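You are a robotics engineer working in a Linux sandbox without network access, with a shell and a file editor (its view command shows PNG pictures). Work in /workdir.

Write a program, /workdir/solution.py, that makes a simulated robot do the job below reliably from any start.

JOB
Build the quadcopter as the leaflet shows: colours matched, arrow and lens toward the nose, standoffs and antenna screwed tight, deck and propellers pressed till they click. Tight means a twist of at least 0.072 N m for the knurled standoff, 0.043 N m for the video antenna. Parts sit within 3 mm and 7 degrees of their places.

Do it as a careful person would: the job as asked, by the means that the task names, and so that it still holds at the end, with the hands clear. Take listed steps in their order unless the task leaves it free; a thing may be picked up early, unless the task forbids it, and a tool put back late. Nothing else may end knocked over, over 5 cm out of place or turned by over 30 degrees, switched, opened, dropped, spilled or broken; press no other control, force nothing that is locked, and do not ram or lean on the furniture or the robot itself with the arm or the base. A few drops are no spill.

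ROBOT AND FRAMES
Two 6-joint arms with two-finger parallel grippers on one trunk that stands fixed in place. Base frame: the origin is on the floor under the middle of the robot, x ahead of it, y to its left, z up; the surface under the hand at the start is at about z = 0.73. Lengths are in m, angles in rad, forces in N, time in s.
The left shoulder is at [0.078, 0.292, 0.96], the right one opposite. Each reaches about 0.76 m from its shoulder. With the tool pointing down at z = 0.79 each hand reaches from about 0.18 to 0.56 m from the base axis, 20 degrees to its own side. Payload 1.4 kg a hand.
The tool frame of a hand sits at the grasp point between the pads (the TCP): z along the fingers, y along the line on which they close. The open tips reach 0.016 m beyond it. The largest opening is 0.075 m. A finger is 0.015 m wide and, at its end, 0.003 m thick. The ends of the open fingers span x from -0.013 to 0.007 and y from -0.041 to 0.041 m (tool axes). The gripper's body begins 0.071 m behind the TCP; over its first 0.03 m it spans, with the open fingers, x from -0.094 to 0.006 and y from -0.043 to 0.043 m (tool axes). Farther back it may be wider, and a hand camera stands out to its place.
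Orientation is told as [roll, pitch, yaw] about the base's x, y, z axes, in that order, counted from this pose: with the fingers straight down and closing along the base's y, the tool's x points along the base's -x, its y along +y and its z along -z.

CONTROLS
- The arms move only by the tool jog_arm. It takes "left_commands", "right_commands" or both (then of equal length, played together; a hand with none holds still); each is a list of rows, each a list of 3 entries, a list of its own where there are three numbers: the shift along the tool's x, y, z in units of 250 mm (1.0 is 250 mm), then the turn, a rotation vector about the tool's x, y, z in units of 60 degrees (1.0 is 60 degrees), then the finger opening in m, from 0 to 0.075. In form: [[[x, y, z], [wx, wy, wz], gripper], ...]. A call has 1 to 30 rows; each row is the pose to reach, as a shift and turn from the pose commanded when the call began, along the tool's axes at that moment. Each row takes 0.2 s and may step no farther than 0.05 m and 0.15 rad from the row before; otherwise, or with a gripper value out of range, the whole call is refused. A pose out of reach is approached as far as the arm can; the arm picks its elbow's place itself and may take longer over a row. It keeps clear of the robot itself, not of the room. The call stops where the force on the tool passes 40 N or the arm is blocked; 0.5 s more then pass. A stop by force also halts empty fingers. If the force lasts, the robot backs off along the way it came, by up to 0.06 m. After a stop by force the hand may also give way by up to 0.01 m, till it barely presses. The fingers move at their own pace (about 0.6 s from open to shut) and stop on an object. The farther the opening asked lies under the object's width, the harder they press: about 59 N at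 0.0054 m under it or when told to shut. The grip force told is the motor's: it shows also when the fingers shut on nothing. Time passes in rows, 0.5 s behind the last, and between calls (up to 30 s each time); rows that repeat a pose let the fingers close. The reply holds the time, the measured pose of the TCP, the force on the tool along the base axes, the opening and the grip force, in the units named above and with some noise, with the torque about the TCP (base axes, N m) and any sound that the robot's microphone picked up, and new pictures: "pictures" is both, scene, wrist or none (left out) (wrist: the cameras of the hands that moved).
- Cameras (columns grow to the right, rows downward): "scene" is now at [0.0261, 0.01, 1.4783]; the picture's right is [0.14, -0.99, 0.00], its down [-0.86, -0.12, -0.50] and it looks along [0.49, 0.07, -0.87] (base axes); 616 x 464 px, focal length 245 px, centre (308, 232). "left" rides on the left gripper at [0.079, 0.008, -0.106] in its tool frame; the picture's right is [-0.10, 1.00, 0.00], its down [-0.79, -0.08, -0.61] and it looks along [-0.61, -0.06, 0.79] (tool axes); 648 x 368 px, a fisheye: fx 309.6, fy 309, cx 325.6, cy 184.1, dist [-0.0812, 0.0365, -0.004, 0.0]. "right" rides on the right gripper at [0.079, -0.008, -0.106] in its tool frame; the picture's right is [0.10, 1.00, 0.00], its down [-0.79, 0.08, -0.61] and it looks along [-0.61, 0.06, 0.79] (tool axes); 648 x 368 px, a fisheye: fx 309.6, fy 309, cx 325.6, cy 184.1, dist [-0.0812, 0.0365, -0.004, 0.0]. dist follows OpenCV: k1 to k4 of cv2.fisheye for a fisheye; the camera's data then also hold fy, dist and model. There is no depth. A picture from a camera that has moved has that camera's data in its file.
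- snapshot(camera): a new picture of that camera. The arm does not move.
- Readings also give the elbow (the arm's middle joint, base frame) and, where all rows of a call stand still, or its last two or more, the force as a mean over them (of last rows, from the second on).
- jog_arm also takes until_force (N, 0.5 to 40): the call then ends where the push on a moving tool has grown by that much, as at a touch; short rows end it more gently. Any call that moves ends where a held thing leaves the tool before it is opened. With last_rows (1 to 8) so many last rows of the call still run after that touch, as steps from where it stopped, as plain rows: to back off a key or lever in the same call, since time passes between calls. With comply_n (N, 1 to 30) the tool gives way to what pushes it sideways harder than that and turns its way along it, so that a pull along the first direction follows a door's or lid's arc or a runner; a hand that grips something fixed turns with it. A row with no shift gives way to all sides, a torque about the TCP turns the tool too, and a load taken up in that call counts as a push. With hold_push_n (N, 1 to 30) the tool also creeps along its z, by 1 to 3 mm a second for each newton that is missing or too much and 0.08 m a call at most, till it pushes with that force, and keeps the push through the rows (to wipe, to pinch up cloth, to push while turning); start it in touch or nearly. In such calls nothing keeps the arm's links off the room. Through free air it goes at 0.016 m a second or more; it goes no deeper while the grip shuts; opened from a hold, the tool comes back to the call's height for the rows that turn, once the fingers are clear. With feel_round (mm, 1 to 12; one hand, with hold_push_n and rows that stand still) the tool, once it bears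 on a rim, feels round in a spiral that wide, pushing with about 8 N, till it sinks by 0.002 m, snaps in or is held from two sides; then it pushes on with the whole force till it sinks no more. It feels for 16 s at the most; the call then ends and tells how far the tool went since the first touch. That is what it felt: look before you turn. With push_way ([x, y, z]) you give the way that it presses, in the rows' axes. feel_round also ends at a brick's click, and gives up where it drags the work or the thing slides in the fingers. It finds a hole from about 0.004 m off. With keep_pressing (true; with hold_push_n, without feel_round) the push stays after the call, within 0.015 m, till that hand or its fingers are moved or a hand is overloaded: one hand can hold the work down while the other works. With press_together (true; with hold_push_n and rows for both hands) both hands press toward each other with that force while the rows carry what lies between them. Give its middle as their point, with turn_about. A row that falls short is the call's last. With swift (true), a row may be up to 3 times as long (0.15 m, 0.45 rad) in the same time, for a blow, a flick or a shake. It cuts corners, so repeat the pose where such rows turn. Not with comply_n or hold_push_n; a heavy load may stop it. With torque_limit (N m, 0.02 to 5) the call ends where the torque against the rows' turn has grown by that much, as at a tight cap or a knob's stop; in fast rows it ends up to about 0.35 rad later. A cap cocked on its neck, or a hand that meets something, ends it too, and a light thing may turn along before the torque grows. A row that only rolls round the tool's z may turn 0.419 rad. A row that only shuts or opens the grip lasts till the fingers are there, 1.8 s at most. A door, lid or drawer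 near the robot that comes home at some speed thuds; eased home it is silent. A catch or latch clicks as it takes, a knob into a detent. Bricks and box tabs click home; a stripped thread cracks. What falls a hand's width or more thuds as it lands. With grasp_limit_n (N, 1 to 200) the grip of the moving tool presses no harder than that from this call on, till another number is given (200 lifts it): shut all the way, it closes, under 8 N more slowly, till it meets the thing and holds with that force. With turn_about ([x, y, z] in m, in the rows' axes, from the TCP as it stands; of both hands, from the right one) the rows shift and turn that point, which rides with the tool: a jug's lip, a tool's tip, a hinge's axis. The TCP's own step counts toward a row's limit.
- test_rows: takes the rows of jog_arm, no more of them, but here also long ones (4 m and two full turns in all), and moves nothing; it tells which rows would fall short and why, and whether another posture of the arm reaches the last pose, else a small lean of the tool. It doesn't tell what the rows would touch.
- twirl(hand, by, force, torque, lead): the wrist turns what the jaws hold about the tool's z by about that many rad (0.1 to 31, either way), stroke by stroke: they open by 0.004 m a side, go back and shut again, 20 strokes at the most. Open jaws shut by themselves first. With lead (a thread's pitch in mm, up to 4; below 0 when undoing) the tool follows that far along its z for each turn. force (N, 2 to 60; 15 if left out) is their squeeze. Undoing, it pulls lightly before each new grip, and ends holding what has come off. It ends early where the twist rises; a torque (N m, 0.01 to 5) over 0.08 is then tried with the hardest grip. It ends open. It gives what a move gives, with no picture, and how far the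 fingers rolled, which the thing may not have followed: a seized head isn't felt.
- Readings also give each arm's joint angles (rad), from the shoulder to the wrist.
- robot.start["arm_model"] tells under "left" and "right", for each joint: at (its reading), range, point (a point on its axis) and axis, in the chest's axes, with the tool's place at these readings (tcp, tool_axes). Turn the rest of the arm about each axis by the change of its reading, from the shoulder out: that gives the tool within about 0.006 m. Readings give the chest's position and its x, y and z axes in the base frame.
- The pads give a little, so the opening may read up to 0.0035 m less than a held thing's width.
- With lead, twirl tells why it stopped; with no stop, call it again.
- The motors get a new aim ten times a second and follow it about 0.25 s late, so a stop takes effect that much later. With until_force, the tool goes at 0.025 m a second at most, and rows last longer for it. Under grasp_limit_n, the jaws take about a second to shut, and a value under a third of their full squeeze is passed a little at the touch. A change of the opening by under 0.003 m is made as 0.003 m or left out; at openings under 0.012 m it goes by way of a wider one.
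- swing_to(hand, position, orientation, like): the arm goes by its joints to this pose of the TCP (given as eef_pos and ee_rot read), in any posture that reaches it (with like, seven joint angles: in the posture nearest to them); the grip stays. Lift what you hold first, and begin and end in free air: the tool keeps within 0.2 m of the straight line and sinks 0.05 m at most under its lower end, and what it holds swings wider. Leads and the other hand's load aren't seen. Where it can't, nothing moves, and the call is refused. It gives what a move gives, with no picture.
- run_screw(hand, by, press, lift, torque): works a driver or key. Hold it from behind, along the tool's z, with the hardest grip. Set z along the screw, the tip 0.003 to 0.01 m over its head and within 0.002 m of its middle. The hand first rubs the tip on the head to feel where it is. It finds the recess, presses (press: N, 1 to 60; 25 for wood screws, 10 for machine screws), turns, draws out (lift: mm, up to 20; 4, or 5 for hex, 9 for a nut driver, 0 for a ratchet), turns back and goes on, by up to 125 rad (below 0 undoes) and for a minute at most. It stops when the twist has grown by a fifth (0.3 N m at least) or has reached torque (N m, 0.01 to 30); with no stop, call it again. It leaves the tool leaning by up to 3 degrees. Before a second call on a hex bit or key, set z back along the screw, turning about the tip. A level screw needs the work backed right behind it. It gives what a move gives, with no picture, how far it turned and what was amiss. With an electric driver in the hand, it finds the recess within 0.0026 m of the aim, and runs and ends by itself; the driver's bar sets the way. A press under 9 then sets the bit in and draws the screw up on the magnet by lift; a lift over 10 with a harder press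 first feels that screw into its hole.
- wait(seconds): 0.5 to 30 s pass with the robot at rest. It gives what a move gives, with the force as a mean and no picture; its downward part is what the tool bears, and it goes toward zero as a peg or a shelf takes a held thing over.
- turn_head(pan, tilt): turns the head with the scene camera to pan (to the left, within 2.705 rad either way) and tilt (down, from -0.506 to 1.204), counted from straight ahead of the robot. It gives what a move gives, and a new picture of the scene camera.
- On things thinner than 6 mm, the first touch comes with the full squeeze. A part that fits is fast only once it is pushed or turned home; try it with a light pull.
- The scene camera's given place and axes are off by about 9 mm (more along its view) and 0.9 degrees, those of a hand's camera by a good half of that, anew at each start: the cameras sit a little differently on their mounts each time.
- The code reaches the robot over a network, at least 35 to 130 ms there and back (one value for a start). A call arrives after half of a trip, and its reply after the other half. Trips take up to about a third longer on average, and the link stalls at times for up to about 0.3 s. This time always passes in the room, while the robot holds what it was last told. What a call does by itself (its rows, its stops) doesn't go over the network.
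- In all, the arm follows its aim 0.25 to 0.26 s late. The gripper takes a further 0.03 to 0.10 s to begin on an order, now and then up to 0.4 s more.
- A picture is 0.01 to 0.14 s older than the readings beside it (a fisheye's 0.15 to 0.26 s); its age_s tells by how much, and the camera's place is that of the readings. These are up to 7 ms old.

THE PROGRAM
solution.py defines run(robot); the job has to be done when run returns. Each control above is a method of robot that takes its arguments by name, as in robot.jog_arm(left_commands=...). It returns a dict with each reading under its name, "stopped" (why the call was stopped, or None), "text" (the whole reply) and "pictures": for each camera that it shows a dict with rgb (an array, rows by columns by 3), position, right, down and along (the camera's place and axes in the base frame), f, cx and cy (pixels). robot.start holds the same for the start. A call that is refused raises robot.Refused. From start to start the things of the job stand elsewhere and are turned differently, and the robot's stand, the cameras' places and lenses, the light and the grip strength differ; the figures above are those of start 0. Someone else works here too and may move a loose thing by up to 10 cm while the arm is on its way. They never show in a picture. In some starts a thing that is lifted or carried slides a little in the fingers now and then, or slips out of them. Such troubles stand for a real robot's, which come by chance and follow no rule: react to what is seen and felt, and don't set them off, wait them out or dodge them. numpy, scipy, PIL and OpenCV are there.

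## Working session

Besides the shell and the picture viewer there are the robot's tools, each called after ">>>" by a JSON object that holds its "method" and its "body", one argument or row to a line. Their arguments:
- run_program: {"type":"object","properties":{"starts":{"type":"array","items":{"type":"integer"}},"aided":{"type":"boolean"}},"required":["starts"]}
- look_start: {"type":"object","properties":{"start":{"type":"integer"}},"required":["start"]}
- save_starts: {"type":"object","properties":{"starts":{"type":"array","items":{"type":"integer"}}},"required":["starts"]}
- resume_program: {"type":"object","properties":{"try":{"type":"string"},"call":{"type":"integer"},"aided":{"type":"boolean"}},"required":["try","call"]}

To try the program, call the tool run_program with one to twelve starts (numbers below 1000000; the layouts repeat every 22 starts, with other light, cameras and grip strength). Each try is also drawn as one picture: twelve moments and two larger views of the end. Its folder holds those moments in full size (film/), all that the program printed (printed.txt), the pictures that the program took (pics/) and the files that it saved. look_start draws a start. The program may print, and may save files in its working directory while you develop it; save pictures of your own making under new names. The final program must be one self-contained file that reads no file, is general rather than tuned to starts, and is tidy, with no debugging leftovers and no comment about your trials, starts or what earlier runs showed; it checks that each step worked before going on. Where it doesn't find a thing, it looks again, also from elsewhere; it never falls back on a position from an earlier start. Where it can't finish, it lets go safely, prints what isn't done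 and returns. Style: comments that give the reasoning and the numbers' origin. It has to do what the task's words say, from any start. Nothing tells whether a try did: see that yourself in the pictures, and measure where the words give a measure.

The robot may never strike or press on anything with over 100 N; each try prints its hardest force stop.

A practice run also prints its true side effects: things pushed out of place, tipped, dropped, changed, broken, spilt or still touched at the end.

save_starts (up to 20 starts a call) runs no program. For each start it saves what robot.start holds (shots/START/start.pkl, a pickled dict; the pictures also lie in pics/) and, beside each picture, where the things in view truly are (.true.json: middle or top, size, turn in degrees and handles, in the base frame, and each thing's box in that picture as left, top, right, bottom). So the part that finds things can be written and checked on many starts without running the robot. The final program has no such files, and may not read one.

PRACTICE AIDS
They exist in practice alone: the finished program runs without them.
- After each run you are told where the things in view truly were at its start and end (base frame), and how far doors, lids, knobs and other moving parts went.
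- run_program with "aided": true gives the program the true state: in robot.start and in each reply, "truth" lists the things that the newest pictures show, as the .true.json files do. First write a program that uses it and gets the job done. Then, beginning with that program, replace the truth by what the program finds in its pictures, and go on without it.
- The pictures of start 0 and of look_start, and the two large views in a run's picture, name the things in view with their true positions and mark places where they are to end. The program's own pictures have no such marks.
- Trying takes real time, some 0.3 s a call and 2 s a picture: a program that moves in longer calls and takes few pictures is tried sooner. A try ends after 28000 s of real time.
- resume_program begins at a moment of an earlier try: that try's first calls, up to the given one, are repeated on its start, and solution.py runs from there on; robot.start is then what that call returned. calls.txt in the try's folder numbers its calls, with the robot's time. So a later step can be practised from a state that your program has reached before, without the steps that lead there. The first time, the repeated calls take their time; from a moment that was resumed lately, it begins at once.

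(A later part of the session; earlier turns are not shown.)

```bash
cd /workdir && cat src/d_arm.py src/e_belief.py src/j_drive.py
```

```text
# ---------------------------------------------------------------------------
# The arms. Links and joint ranges are those of robot.start["arm_model"].
# ---------------------------------------------------------------------------

JOINT_LOW = np.array([-2.583, -1.536, 0.035, -1.536, 0.035, -2.059])
JOINT_HIGH = np.array([3.019, 2.059, 3.054, 1.536, 3.107, 2.059])
LINKS = np.array([(0.02, 0, 0), (0, 0, 0.264), (-0.06, 0, 0.245), (0, 0, 0.074), (0.044, 0, 0.1663)])
# How far a joint trails its aim while it moves (rad): its friction over its stiffness.
TRAIL = np.array([0.0038, 0.011, 0.0065, 0.005, 0.006, 0.005])
WIDEST = 0.075


class Arm:
    """The kinematics of one arm, its readings, and what it was last told."""

    def __init__(self, name, reply):
        self.name = name
        self.side = 1 if name == "right" else -1
        self.base = np.array([0.06, -0.3 * self.side, 0.96])
        self.read(reply)
        self.aim, self.opening = self.q.copy(), min(self.gap, WIDEST)
        self.astray = False  # whether the robot has changed its aim by itself

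    def chain(self, q):
        """Points on the six joint axes, the axes, and the tool's pose."""
        A = rot_z(self.side * q[0])
        p = self.base + A @ LINKS[0]
        points, axes = [self.base], [self.side * UP]
        for k in (1, 2, 3):
            points.append(p)
            axes.append(A[:, 1])
            A = A @ rot_y(q[k])
            p = p + A @ LINKS[k]
        B = A @ rot_x(self.side * (q[4] - np.pi / 2)) @ rot_z(self.side * q[5])
        axes += [self.side * A[:, 0], self.side * B[:, 2]]
        return np.array(points + [p, p]), np.array(axes), pose(B, p + B @ LINKS[4])

    def forward(self, q):
        return self.chain(q)[2]

    def jacobian(self, q, point):
        points, axes, _ = self.chain(q)
        return np.vstack([np.cross(axes, point - points).T, axes.T])

    def loads(self, q):
        """Roughly, the torques of the arm's weight, taken to sit at the elbow, the wrist and the hand."""
        points, axes, T = self.chain(q)
        arms = np.array([points[2], points[3], points[4], apply(T, (-0.03, 0, -0.1))])[None] - points[:, None]
        moments = (np.triu(np.ones((6, 4)), -1)[[0, 1, 2, 3, 4, 4]] * (12.3, 4.9, 3.9, 6.9))[..., None] * arms
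        return moments[..., 0].sum(axis=1) * axes[:, 1] - moments[..., 1].sum(axis=1) * axes[:, 0]

    def inverse(self, T):
        """The elbow-up joint angles for a tool pose, or None out of reach."""
        wrist = T[:3, 3] - T[:3, :3] @ LINKS[4] - self.base
        heading = np.arctan2(wrist[1], wrist[0])
        M = rot_z(-heading) @ T[:3, :3]
        pitch = np.arctan2(M[0, 2], M[2, 2]) % (2 * np.pi)
        out = np.hypot(wrist[0], wrist[1]) - LINKS[0, 0] - LINKS[3, 2] * np.sin(pitch)
        up = wrist[2] - LINKS[3, 2] * np.cos(pitch)
        a, b = LINKS[1, 2], np.hypot(LINKS[2, 0], LINKS[2, 2])
        cos = (out * out + up * up - a * a - b * b) / (2 * a * b)
        if abs(cos) >= 1:
            return None
        bend = np.arccos(cos)
        shoulder = np.arctan2(out, up) - np.arctan2(b * np.sin(bend), a + b * cos)
        elbow = bend + np.arctan2(-LINKS[2, 0], LINKS[2, 2])
        return np.array([self.side * heading, shoulder, elbow, pitch - shoulder - elbow,
                         np.pi / 2 - self.side * np.arcsin(M[1, 2]), self.side * np.arctan2(M[1, 0], M[1, 1])])

    def read(self, reply):
        """The joints read in steps of 1.5 mrad; the TCP's place, given to 0.1 mm, refines them."""
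        q = np.delete(reply[self.name + "_joint angles"], 2)
        p = self.forward(q)[:3, 3]
        J = self.jacobian(q, p)[:3]
        miss = np.array(reply[self.name + "_eef_pos"]) - p
        self.q = q + J.T @ np.linalg.solve(J @ J.T + np.eye(3) * 0.1 ** 2, miss)
        self.gap = reply[self.name + "_finger_gap"]
        self.squeeze = reply[self.name + "_finger_force"]
        self.force = np.array(reply.get(self.name + "_mean force") or reply[self.name + "_ft_force"])
        self.torque = np.array(reply[self.name + "_wrist_torque"])

    def aims_along(self, path):
        """Aims that draw each joint along the path against its friction; one that is there is left alone."""
        aims, aim, at = [], self.aim, self.q
        for q in path:
            moves = np.abs(q - at) > 0.0005
            aim = np.where(moves, q + np.sign(q - at) * TRAIL, aim)
            at = np.where(moves, q, at)
            aims.append(aim)
        return aims

    def learn(self, step):
        """The robot doesn't tell its aim, but in free air that lies just ahead of each joint's last step."""
        aim = np.where(np.abs(step) < 0.003, np.clip(self.aim, self.q - TRAIL, self.q + TRAIL), self.q + np.sign(step) * TRAIL)
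        self.aim = self.aim + (1.0 if self.astray else 0.6) * (aim - self.aim)
        self.astray = False

    def fill(self, aims):
        """The aims with more between them, so that no row passes 0.05 m or 0.15 rad."""
        rows, last = [], self.aim
        for aim in aims:
            for n in range(1, 200):
                between = np.linspace(last, aim, n + 1)
                poses = [self.forward(q) for q in between]
                steps = np.array([step_between(A, B) for A, B in zip(poses, poses[1:])]).reshape(-1, 2, 3)
                if (np.linalg.norm(steps, axis=2) < (0.048, 0.144)).all():
                    break
            rows += list(between[1:])
            last = aim
        return rows

    def rows(self, aims, opening):
        back = inv(self.forward(self.aim))
        poses = [back @ self.forward(aim) for aim in aims]
        return [[(T[:3, 3] / 0.25).tolist(), (vector_of(T[:3, :3]) / (60 * DEG)).tolist(), float(opening)]
                for T in poses]


# ---------------------------------------------------------------------------
# One Kalman filter holds the errors of everything that is not known exactly:
# the joints' zeros, the cameras' mounts, and the pose of each thing relative to
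# what carries it. So every picture improves the hands' calibration as well.
# ---------------------------------------------------------------------------

TABLE = 0.73


def spread(xy, z, tilt, yaw):
    """A pose's covariance from standard deviations in mm and degrees."""
    return np.diag(np.array([xy * MM, xy * MM, z * MM, tilt * DEG, tilt * DEG, yaw * DEG]) ** 2)


def lever(by):
    """Takes a small motion to the same motion told at a point that lies so far off."""
    A = np.eye(6)
    A[:3, 3:] = np.cross(np.eye(3), by).T
    return A


def twice(R):
    return np.kron(np.eye(2), R)


class Belief:
    def __init__(self):
        self.P = np.zeros((0, 0))
        self.bodies = []

    def enter(self, body, covariance):
        n, m = len(self.P), len(covariance)
        self.P = np.pad(self.P, (0, m))
        self.P[n:, n:] = covariance
        self.bodies.append(body)
        return slice(n, n + m)

    def update(self, H, information, pull):
        """Takes in a measurement of H x, given as its information matrix and vector."""
        PH = self.P @ H.T
        gain = PH @ np.linalg.inv(np.eye(len(H)) + information @ H @ PH)
        P = self.P - gain @ information @ PH.T
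        self.P = (P + P.T) / 2
        step = gain @ pull
        for body in self.bodies:
            body.correct(step[body.index])

    def save(self):
        return self.P.copy(), [dict(vars(body)) for body in self.bodies]

    def restore(self, saved):
        self.P = saved[0].copy()
        for body, state in zip(self.bodies, saved[1]):
            vars(body).update(state)

    def transform(self, index, rows):
        """The errors at index become rows times all the errors."""
        self.P[index] = rows @ self.P
        self.P[:, index] = self.P @ rows.T


class Body:
    """Something rigid that stands in the room (parent None) or is carried by another body."""

    def __init__(self, belief, parent, local, covariance):
        self.belief, self.parent, self.local = belief, parent, local
        self.index = belief.enter(self, covariance)

    @property
    def pose(self):
        return self.local if self.parent is None else self.parent.pose @ self.local

    def correct(self, step):
        self.local = moved(self.local, step)

    def axes(self):
        return np.eye(6) if self.parent is None else twice(self.parent.pose[:3, :3])

    def motion(self, point):
        """How the errors move this body, at that point and in base axes."""
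        H = np.zeros((6, len(self.belief.P))) if self.parent is None else self.parent.motion(point)
        H[:, self.index] += lever(point - self.pose[:3, 3]) @ self.axes()
        return H

    def attach(self, parent):
        T = self.pose
        H = self.motion(T[:3, 3]) - (0 if parent is None else parent.motion(T[:3, 3]))
        self.parent, self.local = parent, T if parent is None else inv(parent.pose) @ T
        self.belief.transform(self.index, self.axes().T @ H)

    def loosen(self, covariance):
        """It may have moved by that much, in base axes."""
        self.belief.P[self.index, self.index] += self.axes().T @ covariance @ self.axes()

    def put(self, parent, T, covariance):
        """Forgets what was known of the pose."""
        self.parent, self.local = parent, T if parent is None else inv(parent.pose) @ T
        self.belief.P[self.index] = 0
        self.belief.P[:, self.index] = 0
        self.loosen(covariance)


class Thing(Body):
    def __init__(self, belief, kind):
        super().__init__(belief, None, np.eye(4), np.zeros((6, 6)))
        self.kind, self.shape = kind, SHAPES[kind]
        self.found = self.built = False
        self.quality = 0.0

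    @property
    def middle(self):
        return apply(self.pose, self.shape.middle)

    def pieces(self):
        return [(self.shape, self.pose)]


# The hand cameras' nominal mounts, as the task gives them.
def mount_of(side):
    R = rot_z(-side * 5.6 * DEG) @ rot_y(-37.75 * DEG) @ rot_z(np.pi / 2)
    return pose(R, (0.0795, -side * 0.0078, -0.106))


class Hand:
    """Where a hand truly is. Its arm's readings leave out the joints' zeros, how they bend under
    the arm's weight, the shoulder's true place, and a little sway that changes with the posture.
    The sizes of these come from comparing pictures of known things with the readings."""

    BENDING = np.array([0.0009, 0.003, 0.017, 0.010])  # rad for each N m, joints 2 to 5
    DOUBT = np.diag(np.r_[np.array([0.4, 0.4, 0.4, 2, 1.5, 2]) * DEG, 0.0003, 0.001, 0.008, 0.008] ** 2)
    SWAY = spread(0.6, 0.6, 0.2, 0.2)

    def __init__(self, belief, arm):
        self.belief, self.arm, self.name = belief, arm, arm.name
        self.shoulder = Body(belief, None, pose(rot_y(-0.016), arm.base), spread(5, 4, 0.15, 0))
        self.errors = np.r_[np.zeros(6), self.BENDING, np.zeros(6)]
        self.index = belief.enter(self, block_diag(self.DOUBT, self.SWAY))
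        self.q, self.gap = arm.q, arm.gap
        self.correct(0)
        self.camera = Body(belief, self, mount_of(arm.side), spread(4, 4, 0.4, 0.4))
        self.white = None

    def correct(self, step):
        self.errors = self.errors + step
        self.pose = self.pose_at(self.q)

    def slack(self, q):
        """How the errors change the joint angles."""
        return np.c_[np.eye(6), np.diag(self.arm.loads(q))[:, 1:5]]

    def pose_at(self, q):
        T = self.arm.forward(q + self.slack(q) @ self.errors[:10])
        return moved(self.shoulder.local @ shifted(T, -self.arm.base), self.errors[10:])

    def joints_for(self, T):
        """The readings at which the tool is truly at T, or None."""
        q = self.arm.inverse(shifted(inv(self.shoulder.local) @ moved(T, -self.errors[10:]), self.arm.base))
        return None if q is None else q - self.slack(q) @ self.errors[:10]

    def motion(self, point):
        H, slack = self.shoulder.motion(point), self.slack(self.q)
        H[:, self.index] = np.c_[self.arm.jacobian(self.q + slack @ self.errors[:10], point) @ slack,
                                 lever(point - self.pose[:3, 3])]
        return H

    def stand(self, q, gap):
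        travel = norm(q - self.q)
        self.q, self.gap = q, gap
        keep = np.exp(-travel / 3 - (travel / 0.6) ** 2)
        sway = slice(self.index.stop - 6, self.index.stop)
        self.belief.P[sway] *= keep
        self.belief.P[:, sway] *= keep
        self.belief.P[sway, sway] += (1 - keep ** 2) * self.SWAY
        self.correct(np.r_[np.zeros(10), (keep - 1) * self.errors[10:]])

    def pieces(self):
        fingers = [(shape, self.pose @ pose(None, (0, side * self.gap / 2, 0))) for shape, side in zip(FINGERS, (1, -1))]
        return fingers + [(PALM, self.pose)]


# ---------------------------------------------------------------------------
# Moving and looking.
# ---------------------------------------------------------------------------

DOWN = np.diag([-1.0, 1.0, -1.0])  # the tool's axes with the fingers straight down

# The survey's views for either hand: the camera's x and its y to the hand's own side (m), the hand's
# turn to that side and its lean forward (degrees). They keep the hands within 0.39 m of the middle,
# as a wall may stand at the table's edge.
SURVEY = [(0.28, 0.14, 0, 3), (0.15, 0.14, 0, 0), (0.15, 0.32, 0, 0), (0.28, 0.32, 0, 3), (0.44, 0.33, -80, 0),
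          (0.38, 0.24, 0, 12), (0.44, 0.17, 80, 0), (0.29, 0.18, 70, 0)]
SURVEY_HEIGHT = 1.06


class Trouble(Exception):
    """A step didn't go as planned; the caller looks again and tries anew."""


class Driver:
    def __init__(self, robot):
        self.robot = robot
        self.world = World([Arm(name, robot.start) for name in ("left", "right")])
        self.hands = self.world.hands

    def note(self, reply):
        for hand in self.hands:
            hand.arm.read(reply)
        self.present()
        return reply

    def present(self):
        """Sets the belief's hands where they are now, after work on older pictures."""
        for hand in self.hands:
            hand.stand(hand.arm.q, hand.arm.gap)

    def play(self, aims, hold=0, **options):
        """Sends each hand through its aims. The reply tells whether that was cut short."""
        aims = {hand.arm: hand.arm.fill(some) for hand, some in aims.items()}
        n = max(map(len, aims.values())) + hold
        for k in range(0, n, 30):
            part = {arm: (rows + rows[-1:] * n)[k:min(k + 30, n)] for arm, rows in aims.items()}
            commands = {arm.name + "_commands": arm.rows(rows, arm.opening) for arm, rows in part.items()}
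            reply = self.note(self.robot.jog_arm(**commands, **options))
            reply["short"] = bool(reply["stopped"]) or "out of reach" in reply["text"]
            for arm, rows in part.items():
                arm.aim = arm.q.copy() if reply["short"] else rows[-1]
                arm.astray |= reply["short"]
            if reply["short"]:
                break
        return reply

    def move(self, paths, hold=1, **options):
        """Takes each hand through free air along its path of joint angles."""
        before = {hand: [hand.arm.q, *path][-2] for hand, path in paths.items()}
        reply = self.play({hand: hand.arm.aims_along(path) for hand, path in paths.items()}, hold, **options)
        if reply["short"]:
            raise Trouble(reply["stopped"] or "a pose was out of reach")
        if max(norm(path[-1] - before[hand]) for hand, path in paths.items()) > 0.15:
            self.settle()
        for hand, path in paths.items():
            hand.arm.learn(path[-1] - before[hand])

    def settle(self):
        """The arms creep on for up to a second after a long move."""
        for _ in range(4):
            before = [hand.arm.q for hand in self.hands]
            self.note(self.robot.wait(seconds=0.5))
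            if max(np.abs(hand.arm.q - q).max() for hand, q in zip(self.hands, before)) < 0.003:
                return

    def shoot(self, hand):
        self.present()
        picture = Picture(hand, self.robot.snapshot(camera=hand.name)["pictures"][hand.name])
        picture.beside = [piece for other in self.hands if other is not hand for piece in other.pieces()]
        return picture

    def survey(self, views):
        pictures = []
        for x, y, turn, lean in views:
            paths = {}
            for hand in self.hands:
                side = -hand.arm.side
                R = rot_z(side * turn * DEG) @ rot_y(-lean * DEG) @ DOWN
                paths[hand] = [hand.arm.inverse(pose(R, (x, side * y, SURVEY_HEIGHT) - R @ hand.camera.local[:3, 3]))]
            self.move(paths)
            pictures += [self.shoot(hand) for hand in self.hands]
        return pictures
```

```bash
cd /workdir && cat src/f_see.py
```

```text
# ---------------------------------------------------------------------------
# Pictures, and fitting a shape's edges to them.
# ---------------------------------------------------------------------------

TONES = np.array(list(PAINTS.values()))
GOOD = 0.5  # a fit's quality; true fits come to 0.6 to 0.9, false ones mostly under 0.4
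SHARPEN_HUE = np.array([1, 2, 2], np.float32)  # hue tells things apart better than brightness: shadows lack it


class Lens:
    """A fisheye after OpenCV's model."""

    def __init__(self, data):
        self.f, self.centre, self.k = np.array([data["f"], data["fy"]]), np.array([data["cx"], data["cy"]]), data["dist"]
        self.rows, self.columns = data["rgb"].shape[:2]
        self.grid = np.stack(np.meshgrid(np.arange(2, self.columns, 4), np.arange(2, self.rows, 4)), axis=-1) - 0.5
        flat = (self.grid - self.centre) / self.f
        angles = np.linspace(0, 1.5, 200)
        off = np.interp(np.linalg.norm(flat, axis=2), self.bent(angles), angles)[..., None]
        self.rays = np.concatenate([unit(flat) * np.sin(off), np.cos(off)], axis=2)

    def bent(self, t):
        return t * (1 + t * t * (self.k[0] + t * t * (self.k[1] + t * t * self.k[2])))

    def project(self, P):
        r = np.hypot(P[..., 0], P[..., 1]) + 1e-12
        scale = self.bent(np.minimum(np.arctan2(r, P[..., 2]), 1.5)) / r
        return np.stack([P[..., k] * scale * float(self.f[k]) + float(self.centre[k]) for k in (0, 1)], axis=-1)

    def shows(self, uv):
        """Some lenses draw a dark circle just beyond 305 px."""
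        u, v = uv[..., 0] - float(self.centre[0]), uv[..., 1] - float(self.centre[1])
        return (np.abs(uv[..., 1] - self.rows / 2) < self.rows / 2 - 3) & (u * u + v * v < 305 ** 2)


def sample(image, uv, how=cv2.INTER_LINEAR):
    uv = uv.astype(np.float32)
    return cv2.remap(image, uv[..., 0], uv[..., 1], how, borderMode=cv2.BORDER_REPLICATE)


def opponent(rgb):
    return cv2.transform(rgb, np.array([[1 / 3, 1 / 3, 1 / 3], [1, -1, 0], [0, 1, -1]], np.float32))


class Picture:
    """A hand camera's picture, with its colours relative to the table's around each pixel."""

    def __init__(self, hand, data):
        self.hand, self.q, self.gap = hand, hand.q, hand.gap
        self.rgb, self.lens = data["rgb"], Lens(data)
        self.small = cv2.resize(self.rgb.astype(np.float32), self.lens.grid.shape[1::-1], interpolation=cv2.INTER_AREA) + 1
        self.masks, self.beside = {}, []
        self.recall()

    def recall(self):
        """Sets the belief's hand where it was for this picture."""
        self.hand.stand(self.q, self.gap)
        self.camera = self.hand.camera.pose
        self.eye, self.back = self.camera[:3, 3], inv(self.camera)

    def project(self, points):
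        return self.lens.project(apply(self.back, points))

    def covered(self, pieces):
        """Where these pieces are in the picture."""
        mask = np.zeros(self.rgb.shape[:2], np.uint8)
        for shape, T in pieces:
            for hull in shape.hulls:
                P = apply(self.back @ T, hull)
                P = P[P[:, 2] > 0.3 * np.linalg.norm(P, axis=1)]
                if len(P) > 2:
                    cv2.fillConvexPoly(mask, cv2.convexHull(np.rint(self.lens.project(P)).astype(np.int32)), 1)
        return mask

    def free(self):
        """Where the hands hide nothing."""
        if "free" not in self.masks:
            self.masks["free"] = 1 - cv2.dilate(self.covered(self.hand.pieces() + self.beside), np.ones((7, 7), np.uint8))
        return self.masks["free"]

    def bare(self, near, far, wide):
        """Which cells of the small picture look past the hand at that part of the table."""
        rays = self.lens.rays @ self.camera[:3, :3].T
        at = self.eye + rays * ((self.eye[2] - TABLE) / np.maximum(-rays[..., 2:], 1e-3))
        hand = cv2.dilate(self.covered(self.hand.pieces())[2::4, 2::4], np.ones((3, 3), np.uint8))
        return (hand == 0) & self.lens.shows(self.lens.grid) & (at[..., 0] > near) & (at[..., 0] < far) & (np.abs(at[..., 1]) < wide)

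    def develop(self):
        """Evens out colour cast, exposure and soft shadows by the pixels of the table's hue."""
        small = opponent(self.small / self.hand.white)
        level = np.log(small[..., 0])
        weight = self.bare(0.15, 0.95, 0.6) * np.exp(-(np.hypot(small[..., 1], small[..., 2]) / small[..., 0] / 0.045) ** 2) + 1e-6
        order = np.argsort(level, axis=None)
        field = level.flat[order[np.searchsorted(np.cumsum(weight.flat[order]), weight.sum() / 2)]]
        for reach, tolerance in ((14, 0.45), (5, 0.25)):
            w = weight * np.exp(-((level - field) / tolerance) ** 2 / 2)
            field = field + cv2.GaussianBlur(w * (level - field), (0, 0), reach) / (cv2.GaussianBlur(w, (0, 0), reach) + 0.02)
        field = cv2.resize(np.exp(field).astype(np.float32), self.rgb.shape[1::-1])
        colour = opponent(self.rgb / self.hand.white / field[..., None])
        self.colour = np.dstack([cv2.GaussianBlur(colour[..., 0], (0, 0), 0.6), cv2.GaussianBlur(colour[..., 1:], (0, 0), 0.9)])
        self.level = np.log(self.colour[..., 0] + 0.05)
        self.hue = self.colour[..., 1:] / (self.colour[..., :1] + 0.25)
        self.bare_odds = self.density(0)
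        return self

    def density(self, paint):
        top, side, sd, a, b, along, across = TONES[paint].astype(np.float32)
        turn = np.arctan2(b, a)
        off = cv2.transform(self.hue, np.c_[rot_z(-turn)[:2, :2], [-np.hypot(a, b), 0]] / [[along], [across]])
        light = (self.level - np.clip(self.level, min(top, side), max(top, side))) / sd
        return (1 + (light ** 2 + off[..., 0] ** 2 + off[..., 1] ** 2) / 8) ** -5.5 / ((sd + abs(top - side) / 2.5) * along * across)

    def likeness(self, paint):
        """How surely each pixel has that paint rather than the table's or some other, from 0 to 1."""
        if paint not in self.masks:
            odds = self.density(paint)
            self.masks[paint] = odds / (odds + (2 * self.bare_odds if paint else 0) + 6)
        return self.masks[paint]


def tone(paint, normal):
    """The colour expected of a face, and its spread."""
    top, side, sd, a, b, along, across = TONES[paint].T
    level = np.exp(np.where(paint == 0, top, side + (top - side) * np.clip(normal[:, 2], 0, 1)))
    return np.c_[level - 0.05, a * (level + 0.2), b * (level + 0.2)], np.c_[sd * level, along * (level + 0.2), along * (level + 0.2)]


class Outline:
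    """The edges of some pieces that a picture should show, as points about 3 px apart."""

    def __init__(self, picture, pieces, others, apart=3.0):
        f = picture.lens.f[0]
        points, normals = [], []
        for shape, T in pieces:
            P = apply(T, shape.points)
            distance = np.linalg.norm(P - picture.eye, axis=1)
            ray = (P - picture.eye) / distance[:, None]
            facing = np.einsum("nkj,nj->nk", shape.sides, ray @ T[:3, :3]) < 0
            across = np.cross(ray, shape.tangents @ T[:3, :3].T)
            length = np.linalg.norm(across, axis=1)
            keep = ((facing[:, 0] != facing[:, 1]) | (shape.sharp & facing[:, 0])) & (length > 0.25)
            keep &= shape.rank < shape.spacing * length * f / distance / apart
            points.append(P[keep])
            normals.append(across[keep] / length[keep, None])
        P, across = np.vstack(points), np.vstack(normals)
        keep = picture.lens.shows(picture.project(P))
        P, across = P[keep], across[keep]
        distance = np.linalg.norm(P - picture.eye, axis=1)
        ray = (P - picture.eye) / distance[:, None]
        # Rays to either side tell which paints meet at each point, and whether it is hidden.
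        self.steps = np.array([0, -0.9, 0.9, -2.5, 2.5])
        rays = unit(ray + across * self.steps[:, None, None] / f).reshape(-1, 3)
        own = cast(pieces, picture.eye, rays)
        rest = cast(others, picture.eye, rays)
        mine = own[0] < rest[0]
        depth, paint = (np.where(mine, a, b).reshape(5, -1) for a, b in zip(own[:2], rest[:2]))
        normal = np.where(mine[:, None], own[2], rest[2]).reshape(5, -1, 3)
        differ = (paint[1] != paint[2]) | (((normal[1] * normal[2]).sum(axis=1) < 0.7) & (paint[1] != PAINT_NO["finger"]))
        keep = (depth[0] > distance - 0.0004) & differ & mine.reshape(5, -1)[1:3].any(axis=0)
        self.points, self.paint, self.mine = P[keep], paint[:, keep], mine.reshape(5, -1)[:, keep]
        self.gain = across[keep] * f / distance[keep, None]
        self.uv = picture.project(self.points)
        self.way = picture.project(self.points + across[keep] * distance[keep, None] / f) - self.uv
        (a, da), (b, db) = tone(paint[1, keep], normal[1, keep]), tone(paint[2, keep], normal[2, keep])
        self.contrast, self.doubt = b - a, np.hypot(da, db) + 0.02

    def __len__(self):
        return len(self.points)

    def slopes(self, centre):
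        """Pixels across each edge for a small motion told at centre."""
        return np.c_[self.gain, np.cross(self.points - centre, self.gain)]

    def scan(self, picture, reach):
        """Looks along each point's normal for steps in colour of the kind expected there."""
        offsets = np.arange(-reach - 1, reach + 1.01, 0.5)
        colour = sample(picture.colour, self.uv[:, None] + self.way[:, None] * offsets[:, None], cv2.INTER_CUBIC)
        step = colour[:, 4:] - colour[:, :-4]
        size = np.linalg.norm(step * SHARPEN_HUE, axis=2)
        seen, due = step / self.doubt[:, None], (self.contrast / self.doubt)[:, None]
        share = np.clip((seen * due).sum(axis=2) / ((due * due).sum(axis=2) + 1e-6), 0.3, 1.1)
        odd = ((seen - share[..., None] * due) ** 2).sum(axis=2) / share ** 2
        low, mid, high = size[:, :-2], size[:, 1:-1], size[:, 2:]
        self.offsets = offsets[3:-3] + np.clip(0.25 * (low - high) / np.minimum(low - 2 * mid + high, -1e-6), -0.25, 0.25)
        self.worth = ((mid >= low) & (mid > high)) * mid ** 2 / (mid ** 2 + 0.09 ** 2) * (0.05 + 0.95 / (1 + (odd[:, 1:-1] / 6) ** 2))
        self.brighter = np.sign(step[:, 1:-1, 0])

    def nearest(self, expected, sigma):
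        """The best step near the expected offsets: where it is, its weight, and on which side it is brighter."""
        worth = self.worth * np.exp(-0.5 * ((self.offsets - expected[:, None]) / sigma) ** 2)
        best = np.arange(len(self)), worth.argmax(axis=1)
        return self.offsets[best], worth[best], self.brighter[best]

    def agreement(self, picture, shifts):
        """How well the paints beside the edges agree with the picture, for each shift in pixels."""
        score, total = np.zeros(len(shifts)), 1e-9
        for own in (True, False):
            for paint in np.unique(self.paint[3:][self.mine[3:] == own]):
                k, i = np.nonzero((self.paint[3:] == paint) & (self.mine[3:] == own))
                uv = (self.uv[i] + self.way[i] * self.steps[3 + k, None])[::len(i) // 80 + 1]
                weight = np.sqrt(len(i)) * (1 if own else 0.6)
                score += weight * sample(picture.likeness(paint), uv + shifts[:, None]).mean(axis=1)
                total += weight
        return score / total


class Fit:
    """The pose of a rigid set of pieces in one picture, sought from T within the covariance S."""

    def __init__(self, picture, pieces, others, T, S):
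        self.quality = self.support = self.paints = 0.0
        self.count, self.pose = 0, T
        local = [(shape, inv(T) @ where) for shape, where in pieces]

        def outline(apart=3.0):
            return Outline(picture, [(shape, self.pose @ where) for shape, where in local], others, apart)

        edges = outline()
        if len(edges) < 10:
            return
        J = edges.slopes(T[:3, 3])
        doubt = np.sqrt(np.percentile(((J @ S) * J).sum(axis=1), 80))
        if doubt > 1.5:
            self.pose = self.slid(picture, edges, S)
        prior = np.linalg.inv(S + spread(0.2, 0.2, 0.2, 0.2))
        rounds = [(4, 3, 2.2), (2.2, 1.6, 1.2)] if doubt > 1.5 else [(2.2, 1.6, 1.2)]
        for sigmas in rounds + [(1.2, 0.9, 0.8, 0.8)]:
            edges = outline()
            if len(edges) < 10:
                return
            edges.scan(picture, int(2 * sigmas[0] + 2))
            J, before, x = edges.slopes(self.pose[:3, 3]), step_between(T, self.pose), np.zeros(6)
            for sigma in sigmas:
                offset, weight, brighter = edges.nearest(J @ x, sigma)
                # Blur in a picture with gamma moves all edges a little toward their dark or bright side.
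                K = np.c_[J, brighter]
                A, b = (K.T * weight) @ K / (0.7 * sigma) ** 2, (K.T * weight) @ offset / (0.7 * sigma) ** 2
                A[6, 6] += 1 / 0.2 ** 2
                self.bias = b[6] / A[6, 6]
                A, b = A[:6, :6] - np.outer(A[:6, 6], A[:6, 6]) / A[6, 6], b[:6] - A[:6, 6] * b[6] / A[6, 6]
                x = np.linalg.solve(A + prior, b - prior @ before)
            self.pose = moved(self.pose, x)
        self.information, self.pull = A, b + A @ before
        self.count, self.edges = len(edges), edges
        self.support = float(edges.nearest(J @ x, 1.0)[1].mean())
        self.paints = float(edges.agreement(picture, np.zeros((1, 2)))[0])
        self.quality = np.sqrt(self.support * self.paints)

    def slid(self, picture, edges, S):
        """The pose after the likeliest shift across the line of sight."""
        middle = edges.points.mean(axis=0)
        flow = (picture.project(middle + np.eye(3) * 1e-4) - picture.project(middle)).T @ lever(middle - self.pose[:3, 3])[:3] / 1e-4
        C = flow @ S @ flow.T
        reach = min(3 * np.sqrt(C.diagonal().max()), 60)
        shifts = np.stack(np.meshgrid(*[np.linspace(-reach, reach, 2 * int(reach / 2.5) + 3)] * 2), axis=-1).reshape(-1, 2)
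        cost = ((shifts @ np.linalg.inv(C)) * shifts).sum(axis=1)
        shifts, cost = shifts[cost < 11], cost[cost < 11]
        best = shifts[np.argmax(edges.agreement(picture, shifts) - 0.006 * cost)]
        return moved(self.pose, S @ flow.T @ np.linalg.solve(C, best))
```

```bash
cd /workdir && cat src/g_find.py; cat boot.py dev.py t2.py rd.py rec.py ex4.py
```

```text
# ---------------------------------------------------------------------------
# Finding things: the pictures are laid over each other on a chart of the table,
# each shape's view from above is tried all over it, and the best places are
# checked by fitting the shape's edges.
# ---------------------------------------------------------------------------

CELL = 0.003
LEVELS = np.array([0, 8, 16, 24, 36, 60]) * MM


def heights(shape, T, x, y):
    """The height and paint of a shape's top at these places; -1 and 0 beside it."""
    eye = apply(T, shape.middle) + 5 * UP
    rays = unit(np.stack([x - eye[0], y - eye[1], np.full(x.shape, -5.0)], axis=-1)).reshape(-1, 3)
    depth, paint, _ = cast([(shape, T)], eye, rays)
    return np.where(depth < 9, eye[2] + depth * rays[:, 2], -1).reshape(x.shape), paint.reshape(x.shape)


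def resting(shape, R):
    """The pose so turned with its middle over the origin and its lowest point at z = 0."""
    middle = R @ shape.middle
    return pose(R, (-middle[0], -middle[1], -(shape.corners @ R[2]).min()))


def pattern(shape, T):
    """For each paint seen from above, and for the table around: points on it, their levels, and its weight."""
    fine = max(0.0015, shape.radius / 50)
    x, y = np.meshgrid(*[np.arange(-shape.radius - 0.012, shape.radius + 0.012, fine)] * 2, indexing="ij")
    z, paint = heights(shape, T, x, y)
    beside = cv2.distanceTransform((z < 0).astype(np.uint8), cv2.DIST_L2, 3) * fine
    groups = []
    for k in np.unique(paint):
        mask = (paint == k) & (z < 0.09) if k else (beside > 0.004) & (beside < 0.006 + fine)
        inner = cv2.erode(mask.astype(np.uint8), np.ones((2, 2), np.uint8)) > 0
        if not k or inner.sum() * fine ** 2 > 20e-6:
            i = np.flatnonzero(inner if k else mask)
            weight = len(i) ** 0.25
            i = i[np.argsort(np.arange(len(i)) * 0.618034 % 1)[:36]]
            groups.append((k, np.c_[x.flat[i], y.flat[i]], np.abs(z.flat[i][:, None] - LEVELS).argmin(axis=1), weight))
    return groups


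class Chart:
    def __init__(self, pictures, low=(0.08, -0.72), high=(1.04, 0.72)):
        self.x, self.y = np.meshgrid(*[np.arange(a, b, CELL, dtype=np.float32) for a, b in zip(low, high)], indexing="ij")
        self.views, self.sights, self.layers = [], {}, {}
        self.beyond = np.zeros(self.x.shape, bool)
        for picture in pictures:
            picture.recall()
            self.views.append((picture, picture.back.astype(np.float32), picture.free()))

    def layer(self, paint, level):
        """How surely each cell has that paint at that level. Near views count most."""
        if level not in self.sights:
            points = np.dstack([self.x, self.y, np.full_like(self.x, TABLE + LEVELS[level])])
            self.sights[level] = []
            for picture, back, free in self.views:
                P = cv2.transform(points, back[:3])
                uv = picture.lens.project(P).astype(np.float32)
                weight = picture.lens.shows(uv) * sample(free, uv, cv2.INTER_NEAREST) * (0.16 / (P * P).sum(axis=2)) ** 3
                self.sights[level].append((picture, uv, weight))
        if (paint, level) not in self.layers:
            total = sum(weight * sample(picture.likeness(paint), uv) for picture, uv, weight in self.sights[level])
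            self.layers[paint, level] = (total + 0.005) / (sum(weight for _, _, weight in self.sights[level]) + 0.025)
        return self.layers[paint, level]

    def taken(self, things):
        mask = np.zeros(self.x.shape, np.uint8)
        for thing in things:
            for hull in thing.shape.hulls:
                cells = (apply(thing.pose, hull)[:, 1::-1] - (self.y[0, 0], self.x[0, 0])) / CELL
                cv2.fillConvexPoly(mask, cv2.convexHull(np.rint(cells).astype(np.int32)), 1)
        return cv2.dilate(mask, np.ones((3, 3), np.uint8)) > 0

    def bound(self, table):
        reach = SHAPES["table"].high + 0.005
        self.beyond = (np.abs(self.x - table[0]) > reach[0]) | (np.abs(self.y - table[1]) > reach[1])

    def places(self, kind, R, known, count):
        """The best few (score, pose) for that kind, lying so turned, where no known thing is."""
        shape = SHAPES[kind]
        rest = resting(shape, R)
        groups, taken = pattern(shape, rest), self.taken(known)
        main = max(groups[1:], key=lambda group: group[3])[0]
        pad = int(shape.radius / CELL) + 6
        stacks, possible = [], np.pad(np.ones(taken.shape, bool), pad)
        for paint, points, levels, _ in groups:
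            used, levels[:] = np.unique(levels, return_inverse=True)
            if paint:
                stack = [np.where(taken | self.beyond, 0.2, self.layer(paint, level)) for level in used]
            else:
                stack = [np.where(taken | self.beyond, 0.6, np.minimum(self.layer(0, 0), 1.1 - self.layer(main, 0)))]
            stacks.append(np.pad(np.array(stack, np.float32), ((0, 0), (pad, pad), (pad, pad))))
            reach = 2 * int(np.linalg.norm(points, axis=1).min() / CELL) + 5
            possible &= cv2.dilate(stacks[-1].max(axis=0), np.ones((reach, reach), np.uint8)) > 0.4
        cells = np.flatnonzero(possible)
        period = 2 * np.pi / (SYMMETRY.get(kind, 1) if R[2, 2] > 0.9 else 1)
        yaws = np.arange(0, period, min(0.005 / shape.radius, 0.2))
        scores = np.zeros((len(yaws), len(cells)), np.float32)
        for (_, points, levels, weight), stack in zip(groups, stacks):
            for score, yaw in zip(scores, yaws):
                offsets = np.rint(points @ rot_z(yaw)[:2, :2].T / CELL).astype(int) @ (stack.shape[2], 1) + levels * stack[0].size
                score += weight * np.log(sum(stack.take(cells + offset) for offset in offsets) / len(offsets) + 0.05)
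        scores = np.exp(scores / sum(group[3] for group in groups)) - 0.05
        at = np.c_[np.unravel_index(cells, possible.shape)] * CELL + (self.x[0, 0], self.y[0, 0]) - pad * CELL
        best, found = scores.max(axis=0), []
        while len(found) < count and len(cells) and best.max() > 0.3:
            i = best.argmax()
            found.append((best[i], pose(rot_z(yaws[scores[:, i].argmax()]), (*at[i], TABLE)) @ rest))
            best[np.linalg.norm(at - at[i], axis=1) < 0.008 + shape.radius / 4] = 0
        return found

    def table(self):
        """The middle of the table's top: where a rectangle of its size has its colour inside its rim but not outside."""
        bare = self.layer(0, 0)
        size, band = np.rint((SHAPES["table"].high - SHAPES["table"].low)[:2] / CELL).astype(int), 6
        rim = np.zeros(size + 2 * band, np.float32)
        rim[band:-band] = rim[:, band:-band] = -1
        rim[band:-band, band:-band] = 1
        rim[2 * band:-2 * band, 2 * band:-2 * band] = 0
        i = np.unravel_index(cv2.filter2D(bare - 0.5, -1, rim, borderType=cv2.BORDER_CONSTANT).argmax(), bare.shape)
        return np.array([self.x[i], self.y[i], TABLE])


class World:
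    """What is known of the hands and the things."""

    def __init__(self, arms):
        self.belief = Belief()
        self.hands = [Hand(self.belief, arm) for arm in arms]
        self.things = [Thing(self.belief, kind) for kind, count in KINDS.items() for _ in range(count)]

    def all(self, kind):
        return [thing for thing in self.things if thing.kind == kind]

    def known(self, *but):
        return [thing for thing in self.things if thing.found and thing not in but]

    def fit(self, body, picture, pieces, others, slack):
        """Fits the pieces, which move with the body, and takes the result in if it is good."""
        T = body.pose
        H = body.motion(T[:3, 3]) - picture.hand.camera.motion(T[:3, 3])
        fit = Fit(picture, pieces, others, T, H @ self.belief.P @ H.T + slack)
        if fit.quality > GOOD:
            # Shapes and lenses aren't exact, however many edge points there are.
            sight = fit.edges.points.mean(axis=0) - picture.eye
            floor = spread(0.1, 0.1, 0.25, 0.25)
            floor[:3, :3] += np.outer(sight, sight) * 0.004 ** 2
            less = np.linalg.inv(np.eye(6) + fit.information @ floor)
            self.belief.update(H, less @ fit.information, less @ fit.pull)
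        return fit

    def observe_fingers(self, picture):
        picture.recall()
        hand = picture.hand
        others = [piece for thing in self.known() if norm(thing.middle - hand.pose[:3, 3]) < 0.12 for piece in thing.pieces()]
        return self.fit(hand, picture, hand.pieces()[:2], hand.pieces()[2:] + others, spread(0.5, 0.5, 0.1, 0.1))

    def observe(self, thing, picture, along=()):
        """along: things that are fast to this one and are fitted with it."""
        picture.recall()
        near = [other for other in self.known(thing, *along)
                if norm(other.middle - thing.middle) < other.shape.radius + thing.shape.radius + 0.06]
        others = [piece for body in near + [picture.hand] for piece in body.pieces()] + picture.beside
        pieces = [piece for body in (thing, *along) for piece in body.pieces()]
        return self.fit(thing, picture, pieces, others, spread(0.5, 0.5, 0.3, 0.3))

    def views(self, thing, pictures):
        """The pictures that show most of the thing from near enough, the best first."""
        points = apply(thing.pose, thing.shape.points[thing.shape.rank < 40 / len(thing.shape.rank)])
        worth = []
        for picture in pictures:
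            picture.recall()
            uv = picture.project(points[None])
            share = (picture.lens.shows(uv) * sample(picture.free(), uv, cv2.INTER_NEAREST)).mean()
            distance = norm(picture.eye - thing.middle)
            worth.append(share / distance ** 2 if share > 0.45 and distance < 0.55 + thing.shape.radius else 0)
        return [pictures[i] for i in np.argsort(worth)[::-1] if worth[i]]

    def appraise(self, thing, T, covariance, pictures):
        """Tries the thing at T, and tells how well the best of these pictures bear that out."""
        thing.put(None, T, covariance)
        views = self.views(thing, pictures)[:3]
        qualities = sorted(self.observe(thing, picture).quality for picture in views)[-2:]
        return np.mean(qualities) if qualities else 0.0

    def choose(self, thing, poses, covariance, pictures, sure=1.0):
        """Puts the thing at the one of these poses that the pictures show best, if any is good."""
        before, best, quality = self.belief.save(), None, GOOD
        for T in poses:
            self.belief.restore(before)
            appraised = self.appraise(thing, T, covariance, pictures)
            if appraised > quality:
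                best, quality = self.belief.save(), appraised
            if quality > sure:
                break
        self.belief.restore(best or before)
        return quality if best else 0.0

    def search(self, thing, chart, turns=None, count=4):
        """Looks all over the chart for the thing, lying in one of the given ways."""
        pictures, known = [view[0] for view in chart.views], [other for other in self.known(thing) if other.kind not in FIXED]
        places = sorted((place for R in turns or LYING.get(thing.kind, [np.eye(3)])
                         for place in chart.places(thing.kind, R, known, count)), key=lambda place: -place[0])
        poses = [T for score, T in places[:count] if score > places[0][0] - 0.2]
        calibrated = len(pictures) > 1
        covariance = spread(3, 3, 3, 4) if calibrated else spread(20, 0.5, 0.7, 6)
        thing.quality = self.choose(thing, poses, covariance, pictures, 0.7)
        thing.found = thing.quality > 0
        if thing.found and thing.kind in LOOKALIKES:
            self.tell_apart(thing, covariance, pictures)
        return thing.found

    def tell_apart(self, thing, covariance, pictures):
        """Which of the ways round that look nearly alike it lies."""
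        centre = pose(None, thing.shape.middle)
        poses = [thing.pose @ centre @ pose(R) @ inv(centre) for R in [np.eye(3)] + LOOKALIKES[thing.kind]]
        return self.choose(thing, poses, covariance, pictures)

    def calibrate(self, pictures):
        """Sets the hands' errors by things that are easy to tell and lie flat, found in single pictures."""
        for picture in pictures:
            self.observe_fingers(picture)
            chart, seen = None, 0
            for thing in sorted(self.things, key=lambda thing: not thing.found):
                if thing.found:
                    seen += bool(self.views(thing, [picture])) and self.observe(thing, picture).quality > GOOD
                elif thing.kind in LANDMARKS and seen < 3:
                    chart = chart or Chart([picture], picture.eye[:2] - (0.15, 0.33), picture.eye[:2] + (0.4, 0.33))
                    seen += self.search(thing, chart, count=1)
exec(open('dev.py').read())
S9=[44,45,46,47,48,49,57,58,59,60,61,62]
def load(s,run='009',n=16):
    C=calls(f'{run}_start{s}');W=World([Arm(n,C[0][2]) for n in('left','right')]);pics=[]
    for name,kw,r,*_ in C[1:]:
        if name=='snapshot':
            h=W.hands[kw['camera']=='right'];p=Picture(h,r['pictures'][h.name]);p.beside=W.hands[kw['camera']!='right'].pieces();pics.append(p)
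            if len(pics)==n: break
        else:
            for h in W.hands: h.arm.read(r);h.stand(h.arm.q,h.arm.gap)
    for h in W.hands:
        px=[]
        for p in pics:
            if p.hand is h: p.recall();px.append(p.small[p.bare(.33,.62,.42)])
        px=np.vstack(px);h.white=np.median(px/px.mean(1,keepdims=True),0).astype(np.float32)
    for p in pics: p.recall();p.develop()
    return W,pics
def survey(s):
    t0=time.time();W,pics=load(s);t1=time.time();W.calibrate(pics);t2=time.time();ch=Chart(pics);n=len(W.known())
    W.tab=ch.table();ch.bound(W.tab)
    for t in W.things: t.found=False
    for t in W.things: W.search(t,ch)
    W.times=(n,round(t1-t0),round(t2-t1),round(time.time()-t2));return W,pics,ch
def rays_at(lens,uv):
    flat=(uv-lens.centre)/lens.f;a=np.linspace(0,1.5,200);off=np.interp(np.linalg.norm(flat,axis=-1),lens.bent(a),a)[...,None]
    return np.concatenate([unit(flat)*np.sin(off),np.cos(off)],axis=-1)
def pixels(p,pieces,others):
    m=p.covered(pieces);v,u=np.nonzero(cv2.dilate(m,np.ones((5,5),np.uint8)));r=rays_at(p.lens,np.c_[u,v].astype(float))@p.camera[:3,:3].T
    d,pa,n=cast(pieces,p.eye,r);d2=cast(others,p.eye,r)[0];pa=np.where(d<d2,pa,0)
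    lab=np.zeros(m.shape,np.uint8);lab[v,u]=pa;k=np.ones((3,3),np.uint8)
    ok=(cv2.erode(lab,k)==cv2.dilate(lab,k))[v,u]&(pa>0)&p.lens.shows(np.c_[u,v])
    return np.c_[pa,n[:,2],p.level[v,u],p.hue[v,u]][ok]
def compare(W,s):
    T=truth(s);out=[]
    for t in W.things:
        c=[x for x in T if x[0]==t.kind]
        if not t.found: out.append(t.kind+' MISSING');continue
        txt='%s %.2f'%(t.kind[:3]+t.kind.split()[-1][:1],t.quality)
        if c:
            x=min(c,key=lambda x:norm(apply(x[1],t.shape.middle)-t.middle));d=norm(apply(x[1],t.shape.middle)-t.middle)/MM;n=SYMMETRY.get(t.kind,1)
            a=wrap((yaw_of(t.pose)-yaw_of(x[1]))*n)/n/DEG
            if d>12 or abs(a)>6: txt+=' OFF %.0f/%.0f'%(d,a)
        out.append(txt)
    return ', '.join(out)
def show(W,t,p,size=220,**kw):
    p.recall();e=Outline(p,t.pieces(),p.hand.pieces()+[x for o in W.known(t) for x in o.pieces()]);return overlay(p,e.uv if len(e) else p.project(t.middle[None]),size=size,**kw)

def anchor(W,s):
    left=list(W.things)
    for k,T,lean in truth(s):
        if not lean:
            t=next(t for t in left if t.kind==k);left.remove(t);t.put(None,T,spread(.4,.3,1.5 if 'prop' in k else .3,.4));t.found=True
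def reload(s):
    W,pics=load(s);P,st,W.tab=pickle.load(open(f'v/w{s}.pkl','rb'));W.belief.restore((P,st));return W,pics
import glob,json,time,pickle,sys
SRC=sorted(glob.glob('/workdir/src/*.py'))
for _f in SRC: exec(compile(open(_f).read(),_f,'exec'))
from rd import calls
np.set_printoptions(precision=2,suppress=True,linewidth=190)
SC=np.repeat([MM,DEG],3)
NAMES={'quadcopter frame':'frame','red motor arm':'red arm','blue motor arm':'blue arm','arm clamp plate':'clamp plate','green power board':'power board','radio receiver':'receiver','small flight battery':'battery','knurled standoff':'standoff'}
def truth(s):
    seen={}
    for c in ('scene','left','right'):
        for t in json.load(open(f'shots/{s%22}/pics/000_{c}.true.json'))['things']: seen[(t['name'],tuple(t['centre']))]=t
    out=[]
    for t in seen.values():
        k=NAMES.get(t['name'],t['name']);R=rot_z(t['yaw']*DEG)
        if k.endswith(' arm'): R=R@rot_y(-t['tilt']*DEG)
        if k=='standoff': R=None
        if R is not None: out.append((k,pose(R,t['centre'])@pose(None,-SHAPES[k].middle),t['tilt'] not in(0,8)))
    return out
def mont(ims,cols,name='v/a.png',size=None):
    if size: ims=[cv2.resize(np.ascontiguousarray(i),(size,size),interpolation=cv2.INTER_AREA) for i in ims]
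    ims=list(ims)
    while len(ims)%cols: ims.append(np.zeros_like(ims[0]))
    cv2.imwrite(name,np.vstack([np.hstack(ims[k:k+cols]) for k in range(0,len(ims),cols)]))
def overlay(pic,uv,text='',sc=4,size=260,half=None):
    c=((uv.min(0)+uv.max(0))/2).astype(int);h=min(290,half or int((uv.max(0)-uv.min(0)).max()/2+10))
    im=np.pad(pic.rgb[:,:,::-1],((300,300),(300,300),(0,0)))[c[1]-h+300:c[1]+h+300,c[0]-h+300:c[0]+h+300];sc=size*2/(2*h)
    im=cv2.resize((255*(im/255.)**.7).astype(np.uint8),(size*2,size*2),interpolation=cv2.INTER_CUBIC)
    for p in (uv-c+h+.5)*sc-.5: cv2.circle(im,(int(round(p[0]*16)),int(round(p[1]*16))),26,(0,255,0),-1,cv2.LINE_AA,4)
    im=np.ascontiguousarray(cv2.resize(im,(size,size),interpolation=cv2.INTER_AREA)[::-1,::-1]);cv2.putText(im,text,(3,14),0,.45,(0,255,255),1);return im
exec(open('boot.py').read())
for s in map(int,sys.argv[1:]):
    W,pics,ch=survey(s);print(s,W.times,W.tab[:2],compare(W,s),flush=True)
    pickle.dump((W.belief.save()[0],[{k:v for k,v in vars(b).items() if k in('local','errors','found','quality')} for b in W.belief.bodies],W.tab),open(f'v/w{s}.pkl','wb'))
import pickle,cv2
def calls(run,pics=True):
    out=[];f=open(f'runs/{run}/calls.pkl','rb')
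    while True:
        try: c=pickle.load(f)
        except (EOFError,pickle.UnpicklingError): return out
        if pics and isinstance(c[2],dict):
            for p in c[2]['pictures'].values(): p['rgb']=cv2.imdecode(p['rgb'],1)
        out.append(c)


import pickle, time
class Recorder:
    def __init__(s, robot):
        s.robot=robot; s.start=robot.start; s.Refused=robot.Refused; s.n=0
        s.f=open('calls.pkl','wb'); s.put('start',{},robot.start)
    def put(s,name,kw,r):
        if isinstance(r,dict):
            r=dict(r); r['pictures']={c:{**p,'rgb':cv2.imencode('.png',p['rgb'])[1]} for c,p in r.get('pictures',{}).items()}
        pickle.dump((name,kw,r,time.time(),time.process_time()),s.f); s.f.flush()
    def __getattr__(s,name):
        def call(**kw):
            s.n+=1
            try: r=getattr(s.robot,name)(**kw)
            except s.Refused as e: s.put(name,kw,str(e)); raise
            s.put(name,kw,r); return r
        return call
def run(robot):
    D=Driver(Recorder(robot));D.survey(SURVEY)
```

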